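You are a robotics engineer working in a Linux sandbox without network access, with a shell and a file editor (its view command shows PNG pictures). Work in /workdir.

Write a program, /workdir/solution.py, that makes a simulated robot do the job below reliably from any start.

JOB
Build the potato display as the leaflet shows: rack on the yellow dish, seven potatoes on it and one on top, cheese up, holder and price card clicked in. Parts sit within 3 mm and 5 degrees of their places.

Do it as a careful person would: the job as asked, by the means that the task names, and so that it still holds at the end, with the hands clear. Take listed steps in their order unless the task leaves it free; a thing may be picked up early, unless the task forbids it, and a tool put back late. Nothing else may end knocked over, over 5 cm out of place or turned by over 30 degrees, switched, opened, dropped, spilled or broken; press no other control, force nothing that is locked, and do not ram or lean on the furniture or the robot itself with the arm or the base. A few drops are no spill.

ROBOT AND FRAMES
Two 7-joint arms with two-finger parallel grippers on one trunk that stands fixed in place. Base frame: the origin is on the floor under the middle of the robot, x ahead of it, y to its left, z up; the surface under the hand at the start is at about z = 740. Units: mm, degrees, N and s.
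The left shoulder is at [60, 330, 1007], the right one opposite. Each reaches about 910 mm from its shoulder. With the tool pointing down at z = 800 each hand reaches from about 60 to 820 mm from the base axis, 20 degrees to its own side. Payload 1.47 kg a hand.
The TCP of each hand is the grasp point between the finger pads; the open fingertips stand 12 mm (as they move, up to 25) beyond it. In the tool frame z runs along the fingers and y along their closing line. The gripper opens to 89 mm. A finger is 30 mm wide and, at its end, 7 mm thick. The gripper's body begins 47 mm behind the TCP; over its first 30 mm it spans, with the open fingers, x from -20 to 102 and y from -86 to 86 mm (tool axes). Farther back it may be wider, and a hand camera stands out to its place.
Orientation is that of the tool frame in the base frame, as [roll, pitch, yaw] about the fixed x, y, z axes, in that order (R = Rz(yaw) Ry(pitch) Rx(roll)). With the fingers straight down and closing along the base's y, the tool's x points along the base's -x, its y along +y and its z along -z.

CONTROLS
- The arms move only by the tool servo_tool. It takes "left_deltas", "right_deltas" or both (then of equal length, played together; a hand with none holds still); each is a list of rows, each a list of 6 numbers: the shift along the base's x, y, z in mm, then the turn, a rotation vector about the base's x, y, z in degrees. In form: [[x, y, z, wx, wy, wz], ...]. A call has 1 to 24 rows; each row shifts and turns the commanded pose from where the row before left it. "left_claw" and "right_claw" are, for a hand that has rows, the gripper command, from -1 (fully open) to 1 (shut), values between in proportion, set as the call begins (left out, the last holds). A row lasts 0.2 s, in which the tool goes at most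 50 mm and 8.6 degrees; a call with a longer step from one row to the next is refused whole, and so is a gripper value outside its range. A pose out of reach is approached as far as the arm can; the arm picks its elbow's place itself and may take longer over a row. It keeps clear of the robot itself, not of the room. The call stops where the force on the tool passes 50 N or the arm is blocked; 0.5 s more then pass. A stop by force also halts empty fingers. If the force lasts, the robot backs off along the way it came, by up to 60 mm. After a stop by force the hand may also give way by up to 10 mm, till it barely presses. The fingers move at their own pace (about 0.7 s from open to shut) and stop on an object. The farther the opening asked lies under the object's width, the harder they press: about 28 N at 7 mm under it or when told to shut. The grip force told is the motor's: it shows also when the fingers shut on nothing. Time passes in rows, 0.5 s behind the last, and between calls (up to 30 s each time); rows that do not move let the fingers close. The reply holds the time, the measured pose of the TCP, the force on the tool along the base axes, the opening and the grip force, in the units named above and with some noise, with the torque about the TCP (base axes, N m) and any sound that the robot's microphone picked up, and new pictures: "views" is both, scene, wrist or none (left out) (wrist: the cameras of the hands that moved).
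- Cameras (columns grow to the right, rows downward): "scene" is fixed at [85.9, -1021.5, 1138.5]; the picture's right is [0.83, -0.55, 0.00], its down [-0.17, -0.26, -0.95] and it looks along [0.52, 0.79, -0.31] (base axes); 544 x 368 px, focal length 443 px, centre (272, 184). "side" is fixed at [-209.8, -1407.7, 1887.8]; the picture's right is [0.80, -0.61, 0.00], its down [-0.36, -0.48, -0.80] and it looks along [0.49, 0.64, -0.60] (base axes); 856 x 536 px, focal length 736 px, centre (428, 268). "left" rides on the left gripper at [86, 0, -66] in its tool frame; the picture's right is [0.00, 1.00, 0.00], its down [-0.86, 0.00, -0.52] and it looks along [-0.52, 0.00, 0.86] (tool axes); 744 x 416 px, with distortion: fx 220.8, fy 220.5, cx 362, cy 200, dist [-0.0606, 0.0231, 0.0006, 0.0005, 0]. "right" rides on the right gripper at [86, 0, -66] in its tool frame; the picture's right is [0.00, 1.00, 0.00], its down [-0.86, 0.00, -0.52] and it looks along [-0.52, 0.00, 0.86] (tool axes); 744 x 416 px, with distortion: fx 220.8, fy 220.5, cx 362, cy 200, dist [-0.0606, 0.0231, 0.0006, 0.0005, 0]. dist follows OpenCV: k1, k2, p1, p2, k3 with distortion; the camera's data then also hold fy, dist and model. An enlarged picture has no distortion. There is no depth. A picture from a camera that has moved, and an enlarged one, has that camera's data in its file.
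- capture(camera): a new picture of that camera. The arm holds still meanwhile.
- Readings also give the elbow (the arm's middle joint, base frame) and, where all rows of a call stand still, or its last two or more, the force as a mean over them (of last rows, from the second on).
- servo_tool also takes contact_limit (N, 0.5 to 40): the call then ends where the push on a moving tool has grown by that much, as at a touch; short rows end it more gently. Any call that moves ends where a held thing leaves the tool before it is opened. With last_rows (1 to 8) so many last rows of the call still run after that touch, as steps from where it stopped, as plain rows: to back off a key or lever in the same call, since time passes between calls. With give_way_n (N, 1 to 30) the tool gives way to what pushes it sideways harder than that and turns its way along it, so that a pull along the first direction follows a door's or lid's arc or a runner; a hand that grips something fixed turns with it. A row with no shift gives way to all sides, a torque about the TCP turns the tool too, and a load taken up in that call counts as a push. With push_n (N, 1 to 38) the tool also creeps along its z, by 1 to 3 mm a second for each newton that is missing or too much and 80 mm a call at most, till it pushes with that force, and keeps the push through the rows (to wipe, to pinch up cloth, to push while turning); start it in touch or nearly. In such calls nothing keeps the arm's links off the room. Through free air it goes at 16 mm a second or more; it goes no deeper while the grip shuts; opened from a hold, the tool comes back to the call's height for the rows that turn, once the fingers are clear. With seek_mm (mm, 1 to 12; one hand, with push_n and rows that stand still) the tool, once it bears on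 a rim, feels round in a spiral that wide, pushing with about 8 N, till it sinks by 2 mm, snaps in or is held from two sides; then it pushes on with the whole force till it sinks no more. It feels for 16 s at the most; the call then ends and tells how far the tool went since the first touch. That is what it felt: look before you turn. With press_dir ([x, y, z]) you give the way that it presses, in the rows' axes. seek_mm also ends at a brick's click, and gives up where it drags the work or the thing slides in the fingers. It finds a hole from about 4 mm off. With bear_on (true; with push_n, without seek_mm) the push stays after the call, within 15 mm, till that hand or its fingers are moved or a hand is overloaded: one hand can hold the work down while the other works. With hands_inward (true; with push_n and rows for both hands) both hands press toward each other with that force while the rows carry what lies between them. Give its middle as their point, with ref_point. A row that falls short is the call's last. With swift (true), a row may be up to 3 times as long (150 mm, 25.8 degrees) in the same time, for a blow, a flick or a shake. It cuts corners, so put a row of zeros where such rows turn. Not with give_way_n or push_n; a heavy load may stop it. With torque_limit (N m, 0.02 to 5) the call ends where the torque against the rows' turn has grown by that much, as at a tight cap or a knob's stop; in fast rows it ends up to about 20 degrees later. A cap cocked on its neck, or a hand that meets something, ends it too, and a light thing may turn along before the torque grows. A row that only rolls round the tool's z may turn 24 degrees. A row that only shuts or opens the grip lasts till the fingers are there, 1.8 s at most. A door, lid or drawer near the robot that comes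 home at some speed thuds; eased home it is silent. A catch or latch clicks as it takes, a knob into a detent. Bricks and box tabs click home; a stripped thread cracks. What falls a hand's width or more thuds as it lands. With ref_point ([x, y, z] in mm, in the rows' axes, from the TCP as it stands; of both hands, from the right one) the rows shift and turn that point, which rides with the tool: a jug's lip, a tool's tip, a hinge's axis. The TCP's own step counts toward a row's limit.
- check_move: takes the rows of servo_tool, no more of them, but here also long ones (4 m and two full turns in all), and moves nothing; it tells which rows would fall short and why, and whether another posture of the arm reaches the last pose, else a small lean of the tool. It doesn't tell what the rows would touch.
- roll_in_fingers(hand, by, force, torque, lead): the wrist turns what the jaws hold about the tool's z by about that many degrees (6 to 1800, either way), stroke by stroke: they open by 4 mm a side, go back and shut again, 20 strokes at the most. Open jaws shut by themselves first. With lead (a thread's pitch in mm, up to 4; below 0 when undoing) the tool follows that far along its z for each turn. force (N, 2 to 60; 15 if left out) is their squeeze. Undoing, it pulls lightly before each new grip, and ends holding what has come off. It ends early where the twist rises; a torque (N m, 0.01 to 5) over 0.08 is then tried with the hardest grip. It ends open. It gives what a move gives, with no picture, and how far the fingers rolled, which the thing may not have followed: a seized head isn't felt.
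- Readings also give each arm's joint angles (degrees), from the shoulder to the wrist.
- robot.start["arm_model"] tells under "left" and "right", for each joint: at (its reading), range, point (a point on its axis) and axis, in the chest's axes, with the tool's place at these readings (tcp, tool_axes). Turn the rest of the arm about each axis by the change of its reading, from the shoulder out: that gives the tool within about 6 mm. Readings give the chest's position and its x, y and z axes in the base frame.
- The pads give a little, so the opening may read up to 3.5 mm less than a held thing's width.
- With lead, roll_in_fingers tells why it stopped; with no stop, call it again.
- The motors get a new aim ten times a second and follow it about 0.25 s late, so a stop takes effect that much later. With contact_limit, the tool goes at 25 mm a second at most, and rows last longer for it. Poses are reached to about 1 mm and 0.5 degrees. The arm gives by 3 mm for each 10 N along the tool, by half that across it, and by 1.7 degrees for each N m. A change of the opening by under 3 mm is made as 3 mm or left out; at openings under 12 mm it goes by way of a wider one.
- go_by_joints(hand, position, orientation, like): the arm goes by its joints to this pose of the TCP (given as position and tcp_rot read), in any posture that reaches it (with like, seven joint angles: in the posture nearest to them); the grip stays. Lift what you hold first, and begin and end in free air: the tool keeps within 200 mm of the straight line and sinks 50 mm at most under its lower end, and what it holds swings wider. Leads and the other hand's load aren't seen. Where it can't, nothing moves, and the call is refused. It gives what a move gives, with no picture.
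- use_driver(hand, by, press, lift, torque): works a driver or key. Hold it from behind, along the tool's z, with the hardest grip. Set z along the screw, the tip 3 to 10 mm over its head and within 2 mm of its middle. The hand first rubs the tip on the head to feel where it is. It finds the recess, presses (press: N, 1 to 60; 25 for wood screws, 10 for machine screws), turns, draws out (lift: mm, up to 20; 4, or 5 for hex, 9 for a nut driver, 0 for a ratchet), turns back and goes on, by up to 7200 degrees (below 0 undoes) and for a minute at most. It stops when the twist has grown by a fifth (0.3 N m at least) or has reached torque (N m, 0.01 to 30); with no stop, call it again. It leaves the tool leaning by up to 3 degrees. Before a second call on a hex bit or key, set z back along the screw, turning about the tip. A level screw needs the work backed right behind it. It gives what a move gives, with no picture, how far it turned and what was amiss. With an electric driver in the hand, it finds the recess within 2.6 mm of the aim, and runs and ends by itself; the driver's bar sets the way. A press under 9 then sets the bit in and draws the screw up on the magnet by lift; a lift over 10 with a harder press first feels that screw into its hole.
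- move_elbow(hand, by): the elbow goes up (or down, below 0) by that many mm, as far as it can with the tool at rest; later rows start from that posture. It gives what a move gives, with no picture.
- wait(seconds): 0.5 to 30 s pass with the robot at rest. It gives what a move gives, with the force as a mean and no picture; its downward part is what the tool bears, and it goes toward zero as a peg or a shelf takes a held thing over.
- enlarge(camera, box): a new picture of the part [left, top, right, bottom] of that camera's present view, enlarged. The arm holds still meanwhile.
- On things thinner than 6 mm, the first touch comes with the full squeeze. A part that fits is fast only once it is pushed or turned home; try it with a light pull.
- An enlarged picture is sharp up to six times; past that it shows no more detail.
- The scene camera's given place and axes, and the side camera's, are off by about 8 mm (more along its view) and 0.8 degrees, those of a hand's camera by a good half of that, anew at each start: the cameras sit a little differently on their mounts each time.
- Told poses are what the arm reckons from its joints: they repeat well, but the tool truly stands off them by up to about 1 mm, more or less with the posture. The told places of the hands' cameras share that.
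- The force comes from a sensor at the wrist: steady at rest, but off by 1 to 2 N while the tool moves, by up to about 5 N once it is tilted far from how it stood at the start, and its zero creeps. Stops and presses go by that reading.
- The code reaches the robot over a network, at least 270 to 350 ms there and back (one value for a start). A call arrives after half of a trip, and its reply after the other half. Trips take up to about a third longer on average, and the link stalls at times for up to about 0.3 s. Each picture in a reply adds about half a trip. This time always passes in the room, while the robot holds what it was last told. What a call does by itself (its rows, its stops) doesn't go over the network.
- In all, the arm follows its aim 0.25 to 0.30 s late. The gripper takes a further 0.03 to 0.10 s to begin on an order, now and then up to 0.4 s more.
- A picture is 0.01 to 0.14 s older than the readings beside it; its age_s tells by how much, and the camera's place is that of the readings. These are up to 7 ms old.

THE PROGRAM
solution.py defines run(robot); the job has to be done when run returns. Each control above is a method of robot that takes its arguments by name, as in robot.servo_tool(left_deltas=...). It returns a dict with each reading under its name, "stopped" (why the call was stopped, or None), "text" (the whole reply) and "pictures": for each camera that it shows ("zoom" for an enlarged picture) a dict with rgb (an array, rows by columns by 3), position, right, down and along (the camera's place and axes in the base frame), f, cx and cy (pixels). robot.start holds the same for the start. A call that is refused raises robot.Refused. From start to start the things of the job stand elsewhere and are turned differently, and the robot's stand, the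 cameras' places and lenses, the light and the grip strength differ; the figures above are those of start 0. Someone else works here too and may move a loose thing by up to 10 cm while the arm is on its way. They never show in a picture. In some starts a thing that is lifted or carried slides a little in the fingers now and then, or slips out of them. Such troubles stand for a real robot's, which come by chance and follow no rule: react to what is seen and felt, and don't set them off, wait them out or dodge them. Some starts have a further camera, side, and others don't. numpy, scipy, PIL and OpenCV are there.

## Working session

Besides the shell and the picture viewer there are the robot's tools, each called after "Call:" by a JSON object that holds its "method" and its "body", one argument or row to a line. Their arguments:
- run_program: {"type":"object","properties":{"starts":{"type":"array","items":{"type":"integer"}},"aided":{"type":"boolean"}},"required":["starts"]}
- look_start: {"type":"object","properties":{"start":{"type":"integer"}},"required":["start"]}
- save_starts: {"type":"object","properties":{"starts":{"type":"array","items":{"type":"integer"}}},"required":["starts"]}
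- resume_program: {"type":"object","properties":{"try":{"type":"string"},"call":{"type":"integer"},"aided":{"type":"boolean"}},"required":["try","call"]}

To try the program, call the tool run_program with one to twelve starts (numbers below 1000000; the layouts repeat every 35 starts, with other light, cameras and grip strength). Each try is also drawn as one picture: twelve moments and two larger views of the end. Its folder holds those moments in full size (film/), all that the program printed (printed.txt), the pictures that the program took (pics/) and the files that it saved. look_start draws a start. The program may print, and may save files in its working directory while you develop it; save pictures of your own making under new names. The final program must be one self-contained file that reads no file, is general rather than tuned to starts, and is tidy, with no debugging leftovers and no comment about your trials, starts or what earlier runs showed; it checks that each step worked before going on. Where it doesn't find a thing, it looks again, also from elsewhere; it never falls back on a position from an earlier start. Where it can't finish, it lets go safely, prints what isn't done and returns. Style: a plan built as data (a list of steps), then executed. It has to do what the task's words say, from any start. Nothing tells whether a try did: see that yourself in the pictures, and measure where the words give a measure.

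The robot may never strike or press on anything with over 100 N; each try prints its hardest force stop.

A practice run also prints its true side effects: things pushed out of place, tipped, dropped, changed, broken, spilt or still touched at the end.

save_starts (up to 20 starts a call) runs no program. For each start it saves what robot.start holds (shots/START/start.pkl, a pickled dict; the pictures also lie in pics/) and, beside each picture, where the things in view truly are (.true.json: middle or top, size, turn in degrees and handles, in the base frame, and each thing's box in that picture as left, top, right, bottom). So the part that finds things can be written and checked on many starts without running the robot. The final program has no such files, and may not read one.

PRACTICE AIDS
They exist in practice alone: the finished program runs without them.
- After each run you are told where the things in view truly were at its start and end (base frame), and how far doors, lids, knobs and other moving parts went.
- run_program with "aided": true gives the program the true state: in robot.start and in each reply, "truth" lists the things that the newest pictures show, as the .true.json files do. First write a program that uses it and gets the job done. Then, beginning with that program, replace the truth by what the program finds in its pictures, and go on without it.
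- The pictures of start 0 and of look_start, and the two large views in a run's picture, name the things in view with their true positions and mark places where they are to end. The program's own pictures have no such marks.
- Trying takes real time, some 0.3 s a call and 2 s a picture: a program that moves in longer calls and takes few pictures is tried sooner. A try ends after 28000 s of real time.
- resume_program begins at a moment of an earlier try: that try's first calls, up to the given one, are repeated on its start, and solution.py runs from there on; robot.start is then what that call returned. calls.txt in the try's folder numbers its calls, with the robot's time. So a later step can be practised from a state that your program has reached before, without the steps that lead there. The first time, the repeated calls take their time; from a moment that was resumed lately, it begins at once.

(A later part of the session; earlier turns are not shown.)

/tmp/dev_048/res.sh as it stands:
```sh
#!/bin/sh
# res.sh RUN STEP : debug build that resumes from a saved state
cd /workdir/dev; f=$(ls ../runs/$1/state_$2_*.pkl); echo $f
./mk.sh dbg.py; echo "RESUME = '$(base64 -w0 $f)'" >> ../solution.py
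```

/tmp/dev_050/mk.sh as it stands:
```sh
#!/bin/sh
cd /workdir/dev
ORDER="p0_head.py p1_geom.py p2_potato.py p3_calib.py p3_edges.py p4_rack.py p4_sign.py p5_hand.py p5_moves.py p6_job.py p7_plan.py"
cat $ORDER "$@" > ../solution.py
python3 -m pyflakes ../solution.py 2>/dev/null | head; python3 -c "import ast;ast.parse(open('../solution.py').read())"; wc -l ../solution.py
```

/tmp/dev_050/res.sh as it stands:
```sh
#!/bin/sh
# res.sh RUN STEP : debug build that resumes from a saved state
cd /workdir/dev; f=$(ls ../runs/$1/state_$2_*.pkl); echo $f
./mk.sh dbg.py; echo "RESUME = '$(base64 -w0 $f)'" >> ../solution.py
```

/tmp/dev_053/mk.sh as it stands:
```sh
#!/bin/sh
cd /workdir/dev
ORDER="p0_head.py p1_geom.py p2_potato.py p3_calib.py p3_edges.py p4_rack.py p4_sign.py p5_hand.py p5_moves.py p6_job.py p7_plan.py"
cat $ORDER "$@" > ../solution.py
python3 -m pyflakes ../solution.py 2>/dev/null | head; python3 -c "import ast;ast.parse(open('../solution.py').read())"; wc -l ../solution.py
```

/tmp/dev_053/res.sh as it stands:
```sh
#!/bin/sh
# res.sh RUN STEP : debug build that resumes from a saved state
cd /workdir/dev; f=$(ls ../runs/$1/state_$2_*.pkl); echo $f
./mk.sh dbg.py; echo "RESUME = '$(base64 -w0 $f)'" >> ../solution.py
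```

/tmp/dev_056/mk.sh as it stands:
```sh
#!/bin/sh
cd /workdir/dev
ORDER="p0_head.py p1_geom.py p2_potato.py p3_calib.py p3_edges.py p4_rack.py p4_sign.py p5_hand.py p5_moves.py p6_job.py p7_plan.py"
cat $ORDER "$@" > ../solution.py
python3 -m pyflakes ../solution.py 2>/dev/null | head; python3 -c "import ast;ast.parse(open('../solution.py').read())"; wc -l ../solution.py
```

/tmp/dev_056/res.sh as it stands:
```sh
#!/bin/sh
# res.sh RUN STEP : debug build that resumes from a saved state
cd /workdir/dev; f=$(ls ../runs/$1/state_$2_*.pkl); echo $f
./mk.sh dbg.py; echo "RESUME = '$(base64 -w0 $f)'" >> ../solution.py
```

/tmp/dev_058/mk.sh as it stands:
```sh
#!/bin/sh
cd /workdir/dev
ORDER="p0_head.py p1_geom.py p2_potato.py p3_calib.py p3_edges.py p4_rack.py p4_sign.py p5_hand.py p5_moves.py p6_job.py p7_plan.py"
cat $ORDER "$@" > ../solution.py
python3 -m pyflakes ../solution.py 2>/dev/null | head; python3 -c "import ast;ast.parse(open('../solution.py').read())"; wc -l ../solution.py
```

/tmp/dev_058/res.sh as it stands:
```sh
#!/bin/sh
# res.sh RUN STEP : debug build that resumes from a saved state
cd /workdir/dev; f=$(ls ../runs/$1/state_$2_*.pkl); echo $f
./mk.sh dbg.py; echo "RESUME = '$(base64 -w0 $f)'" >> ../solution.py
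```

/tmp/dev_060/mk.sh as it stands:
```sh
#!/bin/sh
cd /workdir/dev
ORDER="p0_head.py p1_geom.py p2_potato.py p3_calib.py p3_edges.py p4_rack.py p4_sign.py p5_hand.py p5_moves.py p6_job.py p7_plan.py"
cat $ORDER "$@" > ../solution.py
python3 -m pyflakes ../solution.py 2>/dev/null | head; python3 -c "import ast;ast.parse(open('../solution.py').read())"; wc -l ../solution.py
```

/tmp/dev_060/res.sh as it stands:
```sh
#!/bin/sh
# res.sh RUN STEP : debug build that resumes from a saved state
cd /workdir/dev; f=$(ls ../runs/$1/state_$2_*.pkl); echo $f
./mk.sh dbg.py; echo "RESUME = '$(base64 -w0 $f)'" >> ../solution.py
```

Call:
{"method": "run_program", "body": {
  "starts": [24,94,15,7,14,31],
  "aided": true
}}

```text
start 24: the program ran to its end; ended at 1337 s after 893 calls; force stops 0; side effects: none; picture: runs/065_start24/film.png
truly, at the start (base frame, mm): square yellow dish middle [522.0, -179.0, 776.0], turned 93.0 degrees; potato rack middle [651.0, -485.0, 765.0], turned -15.0 degrees; cheese potato middle [533.0, 113.0, 764.0], turned 177.0 degrees; cheese potato middle [543.0, 199.0, 764.0], turned 170.0 degrees; cheese potato middle [549.0, 281.0, 764.0], turned -5.0 degrees; cheese potato middle [631.0, 103.0, 764.0], turned 174.0 degrees; cheese potato middle [638.0, 186.0, 764.0], turned -10.0 degrees; cheese potato middle [649.0, 274.0, 764.0], turned 179.0 degrees; cheese potato middle [726.0, 90.0, 764.0], turned -2.0 degrees; cheese potato middle [738.0, 178.0, 764.0], turned 172.0 degrees; card holder middle [931.0, -235.0, 811.0], turned -121.0 degrees; cheese potato price card middle [873.0, -335.0, 781.0], turned -121.0 degrees; dark baking tray middle [639.0, 187.0, 746.0], turned -96.0 degrees; uncapped kale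 pouch middle [607.0, 450.0, 806.0], turned -87.0 degrees; uncapped kale pouch middle [677.0, 450.0, 806.0], turned -92.0 degrees
truly, at the end (base frame, mm): square yellow dish middle [522.0, -179.0, 776.0], turned 93.0 degrees; potato rack middle [522.0, -180.0, 820.0], turned -87.0 degrees; cheese potato middle [593.0, -223.0, 835.0], turned -87.0 degrees; cheese potato middle [587.0, -126.0, 835.0], turned -87.0 degrees; cheese potato middle [516.0, -102.0, 835.0], turned -87.0 degrees; cheese potato middle [524.0, -255.0, 835.0], turned -87.0 degrees; cheese potato middle [521.0, -179.0, 835.0], turned -87.0 degrees; cheese potato middle [448.0, -135.0, 835.0], turned -87.0 degrees; cheese potato middle [453.0, -231.0, 835.0], turned -87.0 degrees; cheese potato middle [520.0, -179.0, 874.0], turned -87.0 degrees; card holder middle [630.0, -174.0, 881.0], turned -86.0 degrees; cheese potato price card middle [630.0, -173.0, 969.0], turned -86.0 degrees; uncapped kale pouch middle [607.0, 450.0, 806.0], turned -87.0 degrees; uncapped carrot pouch middle [607.0, 570.0, 806.0], turned -93.0 degrees; uncapped kale pouch middle [677.0, 450.0, 806.0], turned -92.0 degrees; uncapped carrot pouch middle [677.0, 570.0, 806.0], turned -88.0 degrees
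truly, parts that move: pizza box inner wall turns from 90 (shut) to 0 (open) degrees: 0 at the start, 0 to 0 on the way, 0 at the end; pizza box wall top turns from 90 (shut) to 0 (open) degrees: -0 at the start, -0 to -0 on the way, -0 at the end; pizza box left front ear turns from 90 (shut) to 0 (open) degrees: -0 at the start, -0 to -0 on the way, -0 at the end; pizza box front wall turns from 90 (shut) to 0 (open) degrees: -0 at the start, -0 to -0 on the way, -0 at the end
The potato display is built.

start 94: the program ran to its end; ended at 1134 s after 761 calls; force stops 0; side effects: none; picture: runs/065_start94/film.png
truly, at the start (base frame, mm): square yellow dish middle [522.0, -178.0, 776.0], turned 93.0 degrees; potato rack middle [651.0, -485.0, 765.0], turned -15.0 degrees; cheese potato middle [533.0, 114.0, 764.0], turned 177.0 degrees; cheese potato middle [543.0, 199.0, 764.0], turned 170.0 degrees; cheese potato middle [549.0, 282.0, 764.0], turned -5.0 degrees; cheese potato middle [631.0, 103.0, 764.0], turned 174.0 degrees; cheese potato middle [637.0, 186.0, 764.0], turned -10.0 degrees; cheese potato middle [649.0, 274.0, 764.0], turned 179.0 degrees; cheese potato middle [726.0, 90.0, 764.0], turned -2.0 degrees; cheese potato middle [737.0, 178.0, 764.0], turned 172.0 degrees; card holder middle [931.0, -235.0, 811.0], turned -121.0 degrees; cheese potato price card middle [873.0, -334.0, 781.0], turned -121.0 degrees; dark baking tray middle [639.0, 187.0, 746.0], turned -96.0 degrees; uncapped kale pouch middle [607.0, 450.0, 806.0], turned -87.0 degrees; uncapped kale pouch middle [677.0, 450.0, 806.0], turned -92.0 degrees; uncapped kale pouch middle [747.0, 450.0, 806.0], turned -89.0 degrees
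truly, at the end (base frame, mm): square yellow dish middle [522.0, -178.0, 776.0], turned 93.0 degrees; potato rack middle [522.0, -179.0, 820.0], turned -87.0 degrees; cheese potato middle [592.0, -222.0, 835.0], turned -87.0 degrees; cheese potato middle [587.0, -126.0, 835.0], turned -87.0 degrees; cheese potato middle [516.0, -102.0, 835.0], turned -87.0 degrees; cheese potato middle [525.0, -256.0, 835.0], turned -87.0 degrees; cheese potato middle [520.0, -178.0, 835.0], turned -87.0 degrees; cheese potato middle [448.0, -134.0, 835.0], turned -87.0 degrees; cheese potato middle [453.0, -230.0, 835.0], turned -87.0 degrees; cheese potato middle [520.0, -178.0, 874.0], turned -86.0 degrees; card holder middle [630.0, -173.0, 881.0], turned -87.0 degrees; cheese potato price card middle [631.0, -173.0, 969.0], turned -87.0 degrees; uncapped kale pouch middle [607.0, 450.0, 806.0], turned -87.0 degrees; uncapped carrot pouch middle [607.0, 570.0, 806.0], turned -93.0 degrees; uncapped kale pouch middle [677.0, 450.0, 806.0], turned -92.0 degrees; uncapped carrot pouch middle [677.0, 570.0, 806.0], turned -88.0 degrees
truly, parts that move: pizza box inner wall turns from 90 (shut) to 0 (open) degrees: 0 at the start, 0 to 0 on the way, 0 at the end; pizza box wall top turns from 90 (shut) to 0 (open) degrees: -0 at the start, -0 to -0 on the way, -0 at the end; pizza box left front ear turns from 90 (shut) to 0 (open) degrees: -0 at the start, -0 to -0 on the way, -0 at the end; pizza box front wall turns from 90 (shut) to 0 (open) degrees: -0 at the start, -0 to -0 on the way, -0 at the end
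The potato display is built.

start 15: the program ran to its end; ended at 1074 s after 715 calls; force stops 0; side effects: none; picture: runs/065_start15/film.png
truly, at the start (base frame, mm): square yellow dish middle [623.0, -203.0, 776.0], turned -88.0 degrees; potato rack middle [504.0, -522.0, 765.0], turned -160.0 degrees; cheese potato middle [518.0, 46.0, 764.0], turned -175.0 degrees; cheese potato middle [516.0, 132.0, 764.0], turned 178.0 degrees; cheese potato middle [511.0, 215.0, 764.0], turned 3.0 degrees; cheese potato middle [616.0, 49.0, 764.0], turned -178.0 degrees; cheese potato middle [612.0, 132.0, 764.0], turned -2.0 degrees; cheese potato middle [611.0, 221.0, 764.0], turned -173.0 degrees; cheese potato middle [713.0, 49.0, 764.0], turned 6.0 degrees; cheese potato middle [712.0, 139.0, 764.0], turned 180.0 degrees; card holder middle [923.0, -389.0, 811.0], turned -116.0 degrees; cheese potato price card middle [874.0, -493.0, 781.0], turned -116.0 degrees; dark baking tray middle [613.0, 134.0, 746.0], turned -88.0 degrees; uncapped kale pouch middle [557.0, 400.0, 806.0], turned -87.0 degrees; uncapped kale pouch middle [627.0, 400.0, 806.0], turned -92.0 degrees; uncapped kale pouch middle [697.0, 400.0, 806.0], turned -89.0 degrees
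truly, at the end (base frame, mm): square yellow dish middle [555.0, -168.0, 776.0], turned -92.0 degrees; potato rack middle [554.0, -168.0, 820.0], turned -92.0 degrees; cheese potato middle [621.0, -217.0, 835.0], turned -91.0 degrees; cheese potato middle [624.0, -120.0, 835.0], turned -92.0 degrees; cheese potato middle [553.0, -167.0, 835.0], turned -92.0 degrees; cheese potato middle [551.0, -244.0, 835.0], turned -92.0 degrees; cheese potato middle [555.0, -90.0, 835.0], turned -92.0 degrees; cheese potato middle [484.0, -116.0, 835.0], turned -92.0 degrees; cheese potato middle [482.0, -214.0, 835.0], turned -92.0 degrees; cheese potato middle [553.0, -167.0, 874.0], turned -92.0 degrees; card holder middle [662.0, -171.0, 881.0], turned -92.0 degrees; cheese potato price card middle [662.0, -171.0, 969.0], turned -92.0 degrees; uncapped kale pouch middle [557.0, 400.0, 806.0], turned -87.0 degrees; uncapped carrot pouch middle [557.0, 520.0, 806.0], turned -93.0 degrees; uncapped kale pouch middle [627.0, 400.0, 806.0], turned -92.0 degrees; uncapped carrot pouch middle [627.0, 520.0, 806.0], turned -88.0 degrees
truly, parts that move: pizza box inner wall turns from 90 (shut) to 0 (open) degrees: 0 at the start, 0 to 0 on the way, 0 at the end; pizza box wall top turns from 90 (shut) to 0 (open) degrees: -0 at the start, -0 to -0 on the way, -0 at the end; pizza box right front ear turns from 90 (shut) to 0 (open) degrees: -0 at the start, -0 to -0 on the way, -0 at the end; pizza box front wall turns from 90 (shut) to 0 (open) degrees: -0 at the start, -0 to -0 on the way, -0 at the end
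The potato display is built.

start 7: the program ran to its end; ended at 1231 s after 807 calls; force stops 0; side effects: none; picture: runs/065_start7/film.png
truly, at the start (base frame, mm): square yellow dish middle [626.0, -149.0, 776.0], turned -88.0 degrees; potato rack middle [486.0, -444.0, 765.0], turned -175.0 degrees; cheese potato middle [518.0, 94.0, 764.0], turned -176.0 degrees; cheese potato middle [517.0, 180.0, 764.0], turned 177.0 degrees; cheese potato middle [513.0, 263.0, 764.0], turned 2.0 degrees; cheese potato middle [616.0, 97.0, 764.0], turned -179.0 degrees; cheese potato middle [612.0, 179.0, 764.0], turned -3.0 degrees; cheese potato middle [612.0, 269.0, 764.0], turned -174.0 degrees; cheese potato middle [712.0, 95.0, 764.0], turned 5.0 degrees; cheese potato middle [712.0, 185.0, 764.0], turned 179.0 degrees; card holder middle [901.0, -319.0, 811.0], turned -123.0 degrees; cheese potato price card middle [840.0, -416.0, 781.0], turned -123.0 degrees; uncapped kale pouch middle [557.0, 450.0, 806.0], turned -87.0 degrees; dark baking tray middle [613.0, 181.0, 746.0], turned -89.0 degrees; uncapped kale pouch middle [627.0, 450.0, 806.0], turned -92.0 degrees; uncapped kale pouch middle [697.0, 450.0, 806.0], turned -89.0 degrees
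truly, at the end (base frame, mm): square yellow dish middle [626.0, -149.0, 776.0], turned -88.0 degrees; potato rack middle [626.0, -148.0, 820.0], turned -88.0 degrees; cheese potato middle [696.0, -193.0, 835.0], turned -89.0 degrees; cheese potato middle [693.0, -96.0, 835.0], turned -89.0 degrees; cheese potato middle [624.0, -147.0, 835.0], turned -88.0 degrees; cheese potato middle [626.0, -224.0, 835.0], turned -88.0 degrees; cheese potato middle [622.0, -71.0, 835.0], turned -88.0 degrees; cheese potato middle [553.0, -101.0, 835.0], turned -89.0 degrees; cheese potato middle [556.0, -197.0, 835.0], turned -89.0 degrees; cheese potato middle [624.0, -147.0, 874.0], turned -88.0 degrees; card holder middle [734.0, -144.0, 881.0], turned -88.0 degrees; cheese potato price card middle [734.0, -144.0, 969.0], turned -88.0 degrees; uncapped kale pouch middle [557.0, 450.0, 806.0], turned -87.0 degrees; uncapped carrot pouch middle [557.0, 570.0, 806.0], turned -93.0 degrees; uncapped kale pouch middle [627.0, 450.0, 806.0], turned -92.0 degrees; uncapped carrot pouch middle [627.0, 570.0, 806.0], turned -88.0 degrees
truly, parts that move: pizza box inner wall turns from 90 (shut) to 0 (open) degrees: 0 at the start, 0 to 0 on the way, 0 at the end; pizza box wall top turns from 90 (shut) to 0 (open) degrees: -0 at the start, -0 to -0 on the way, -0 at the end; pizza box right front ear turns from 90 (shut) to 0 (open) degrees: -0 at the start, -0 to -0 on the way, -0 at the end
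The potato display is built.

start 14: the program ran to its end; ended at 1129 s after 755 calls; force stops 0; side effects: none; picture: runs/065_start14/film.png
truly, at the start (base frame, mm): square yellow dish middle [618.0, -187.0, 776.0], turned -6.0 degrees; potato rack middle [594.0, -505.0, 765.0], turned -80.0 degrees; cheese potato middle [484.0, 66.0, 764.0], turned -177.0 degrees; cheese potato middle [485.0, 152.0, 764.0], turned 176.0 degrees; cheese potato middle [484.0, 235.0, 764.0], turned 1.0 degrees; cheese potato middle [583.0, 65.0, 764.0], turned 180.0 degrees; cheese potato middle [581.0, 148.0, 764.0], turned -4.0 degrees; cheese potato middle [584.0, 237.0, 764.0], turned -175.0 degrees; cheese potato middle [679.0, 61.0, 764.0], turned 4.0 degrees; cheese potato middle [681.0, 150.0, 764.0], turned 178.0 degrees; card holder middle [874.0, -386.0, 811.0], turned -68.0 degrees; cheese potato price card middle [918.0, -492.0, 781.0], turned -68.0 degrees; uncapped kale pouch middle [557.0, 400.0, 806.0], turned -87.0 degrees; dark baking tray middle [582.0, 149.0, 746.0], turned -90.0 degrees; uncapped kale pouch middle [627.0, 400.0, 806.0], turned -92.0 degrees; uncapped carrot pouch middle [557.0, 520.0, 806.0], turned -93.0 degrees
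truly, at the end (base frame, mm): square yellow dish middle [618.0, -187.0, 776.0], turned -5.0 degrees; potato rack middle [618.0, -186.0, 820.0], turned -95.0 degrees; cheese potato middle [682.0, -239.0, 835.0], turned -95.0 degrees; cheese potato middle [691.0, -144.0, 835.0], turned -95.0 degrees; cheese potato middle [617.0, -185.0, 835.0], turned -95.0 degrees; cheese potato middle [609.0, -262.0, 835.0], turned -95.0 degrees; cheese potato middle [623.0, -108.0, 835.0], turned -95.0 degrees; cheese potato middle [551.0, -131.0, 835.0], turned -95.0 degrees; cheese potato middle [543.0, -227.0, 835.0], turned -96.0 degrees; cheese potato middle [616.0, -185.0, 874.0], turned -95.0 degrees; card holder middle [725.0, -196.0, 881.0], turned -95.0 degrees; cheese potato price card middle [725.0, -196.0, 969.0], turned -95.0 degrees; uncapped kale pouch middle [557.0, 400.0, 806.0], turned -87.0 degrees; uncapped carrot pouch middle [557.0, 520.0, 806.0], turned -93.0 degrees; uncapped kale pouch middle [627.0, 400.0, 806.0], turned -92.0 degrees; uncapped carrot pouch middle [627.0, 520.0, 806.0], turned -88.0 degrees
truly, parts that move: pizza box left front ear turns from 90 (shut) to 0 (open) degrees: -0 at the start, -0 to -0 on the way, -0 at the end
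back left potato on the rack: the potato is not where it was
The potato display is built.

start 31: the program ran to its end; ended at 1154 s after 759 calls; force stops 0; side effects: none; picture: runs/065_start31/film.png
truly, at the start (base frame, mm): square yellow dish middle [667.0, -220.0, 776.0], turned -90.0 degrees; potato rack middle [528.0, -556.0, 765.0], turned 126.0 degrees; cheese potato middle [515.0, 24.0, 764.0], turned 175.0 degrees; cheese potato middle [528.0, 109.0, 764.0], turned 168.0 degrees; cheese potato middle [537.0, 192.0, 764.0], turned -7.0 degrees; cheese potato middle [613.0, 10.0, 764.0], turned 172.0 degrees; cheese potato middle [622.0, 93.0, 764.0], turned -12.0 degrees; cheese potato middle [637.0, 181.0, 764.0], turned 177.0 degrees; cheese potato middle [707.0, -6.0, 764.0], turned -4.0 degrees; cheese potato middle [722.0, 82.0, 764.0], turned 170.0 degrees; card holder middle [908.0, -390.0, 811.0], turned -104.0 degrees; cheese potato price card middle [881.0, -502.0, 781.0], turned -104.0 degrees; dark baking tray middle [623.0, 94.0, 746.0], turned -98.0 degrees; uncapped kale pouch middle [607.0, 350.0, 806.0], turned -87.0 degrees; uncapped kale pouch middle [677.0, 350.0, 806.0], turned -92.0 degrees; uncapped carrot pouch middle [607.0, 470.0, 806.0], turned -93.0 degrees
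truly, at the end (base frame, mm): square yellow dish middle [666.0, -220.0, 776.0], turned -90.0 degrees; potato rack middle [666.0, -220.0, 820.0], turned -90.0 degrees; cheese potato middle [734.0, -267.0, 835.0], turned -90.0 degrees; cheese potato middle [734.0, -171.0, 835.0], turned -91.0 degrees; cheese potato middle [665.0, -142.0, 835.0], turned -90.0 degrees; cheese potato middle [664.0, -296.0, 835.0], turned -90.0 degrees; cheese potato middle [664.0, -219.0, 835.0], turned -90.0 degrees; cheese potato middle [594.0, -170.0, 835.0], turned -90.0 degrees; cheese potato middle [594.0, -267.0, 835.0], turned -91.0 degrees; cheese potato middle [664.0, -219.0, 874.0], turned -90.0 degrees; card holder middle [774.0, -220.0, 881.0], turned -90.0 degrees; cheese potato price card middle [773.0, -220.0, 969.0], turned -90.0 degrees; uncapped kale pouch middle [607.0, 350.0, 806.0], turned -87.0 degrees; uncapped carrot pouch middle [607.0, 470.0, 806.0], turned -93.0 degrees; uncapped kale pouch middle [677.0, 350.0, 806.0], turned -92.0 degrees; uncapped carrot pouch middle [677.0, 470.0, 806.0], turned -88.0 degrees
truly, parts that move: pizza box inner wall turns from 90 (shut) to 0 (open) degrees: 0 at the start, 0 to 0 on the way, 0 at the end; pizza box wall top turns from 90 (shut) to 0 (open) degrees: -0 at the start, -0 to -0 on the way, -0 at the end
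back left potato on the rack: the potato is not where it was
The potato display is built.
```

```bash
cd /workdir/runs; grep -h "held thing left the tool" 0[3-6]*/log.txt | awk '{print $3}' | sort | uniq -c; ls -d 0[3-6]*/log.txt | wc -l; cd ../dev; ./res.sh 063_start69 21 2>&1 | cut -c1-100
```

```text
     19 moveaside
      9 recover
      2 setcard
     20 setpotato
157
../runs/063_start69/state_21_call809.pkl
2462 ../solution.py
```

Call:
{"method": "resume_program", "body": {
  "try": "runs/063_start69",
  "call": 809,
  "aided": true
}}

```text
start 69: the program ran to its end; ended at 1524 s after 143 calls; force stops 0; side effects: none; picture: runs/066_start69/film.png
truly, at the start (base frame, mm): square yellow dish middle [615.0, -238.0, 776.0], turned -89.0 degrees; potato rack middle [510.0, -533.0, 765.0], turned 4.0 degrees; cheese potato middle [473.0, 59.0, 764.0], turned 178.0 degrees; cheese potato middle [481.0, 144.0, 764.0], turned 171.0 degrees; cheese potato middle [486.0, 227.0, 764.0], turned -4.0 degrees; cheese potato middle [570.0, 50.0, 764.0], turned 175.0 degrees; cheese potato middle [576.0, 133.0, 764.0], turned -9.0 degrees; cheese potato middle [586.0, 221.0, 764.0], turned 180.0 degrees; cheese potato middle [666.0, 38.0, 764.0], turned -1.0 degrees; cheese potato middle [676.0, 127.0, 764.0], turned 173.0 degrees; card holder middle [950.0, -301.0, 811.0], turned -117.0 degrees; cheese potato price card middle [899.0, -404.0, 781.0], turned -117.0 degrees; dark baking tray middle [577.0, 134.0, 746.0], turned -95.0 degrees; uncapped kale pouch middle [607.0, 400.0, 806.0], turned -87.0 degrees; uncapped kale pouch middle [677.0, 400.0, 806.0], turned -92.0 degrees
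truly, at the end (base frame, mm): square yellow dish middle [616.0, -238.0, 776.0], turned -89.0 degrees; potato rack middle [614.0, -239.0, 820.0], turned -89.0 degrees; cheese potato middle [684.0, -284.0, 835.0], turned -89.0 degrees; cheese potato middle [682.0, -189.0, 835.0], turned -89.0 degrees; cheese potato middle [611.0, -160.0, 835.0], turned -89.0 degrees; cheese potato middle [614.0, -315.0, 835.0], turned -89.0 degrees; cheese potato middle [613.0, -238.0, 835.0], turned -89.0 degrees; cheese potato middle [613.0, -238.0, 874.0], turned -89.0 degrees; cheese potato middle [542.0, -191.0, 835.0], turned -89.0 degrees; cheese potato middle [544.0, -287.0, 835.0], turned -89.0 degrees; card holder middle [722.0, -237.0, 881.0], turned -89.0 degrees; cheese potato price card middle [722.0, -237.0, 969.0], turned -89.0 degrees; uncapped kale pouch middle [607.0, 400.0, 806.0], turned -87.0 degrees; uncapped carrot pouch middle [607.0, 520.0, 806.0], turned -93.0 degrees; uncapped kale pouch middle [677.0, 400.0, 806.0], turned -92.0 degrees; uncapped carrot pouch middle [677.0, 520.0, 806.0], turned -88.0 degrees
truly, parts that move: pizza box inner wall turns from 90 (shut) to 0 (open) degrees: 0 at the start, 0 to 0 on the way, 0 at the end; pizza box wall top turns from 90 (shut) to 0 (open) degrees: -0 at the start, -0 to -0 on the way, -0 at the end; pizza box right front ear turns from 90 (shut) to 0 (open) degrees: -0 at the start, -0 to -0 on the way, -0 at the end; pizza box front wall turns from 90 (shut) to 0 (open) degrees: -0 at the start, -0 to -0 on the way, -0 at the end; pizza box left front ear turns from 90 (shut) to 0 (open) degrees: -0 at the start, -0 to -0 on the way, -0 at the end
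The potato display is built.
```

```bash
cd /workdir/dev; ./mk.sh; python3 /tmp/lint.py; awk 'length>124' ../solution.py; grep -n -i -E "truth|debug|open\(|start [0-9]|trial|pickle" ../solution.py; md5sum ../solution.py; cp ../solution.py /tmp/final_067.py; rm -rf /tmp/dev_067; cp -r /workdir/dev /tmp/dev_067
```

```text
2207 ../solution.py
once: ['run']
long >130: 0  >120: 17 124
no docstring: ['__init__', 'project', '__init__', '__init__', 'card_sits']
423:            trial = moved(change)
424:            return np.concatenate([((view.project(apply(trial, points)) - pixels) * normal).sum(1)
b05270b2b414e65c60b3f86c63a0594a  ../solution.py
```

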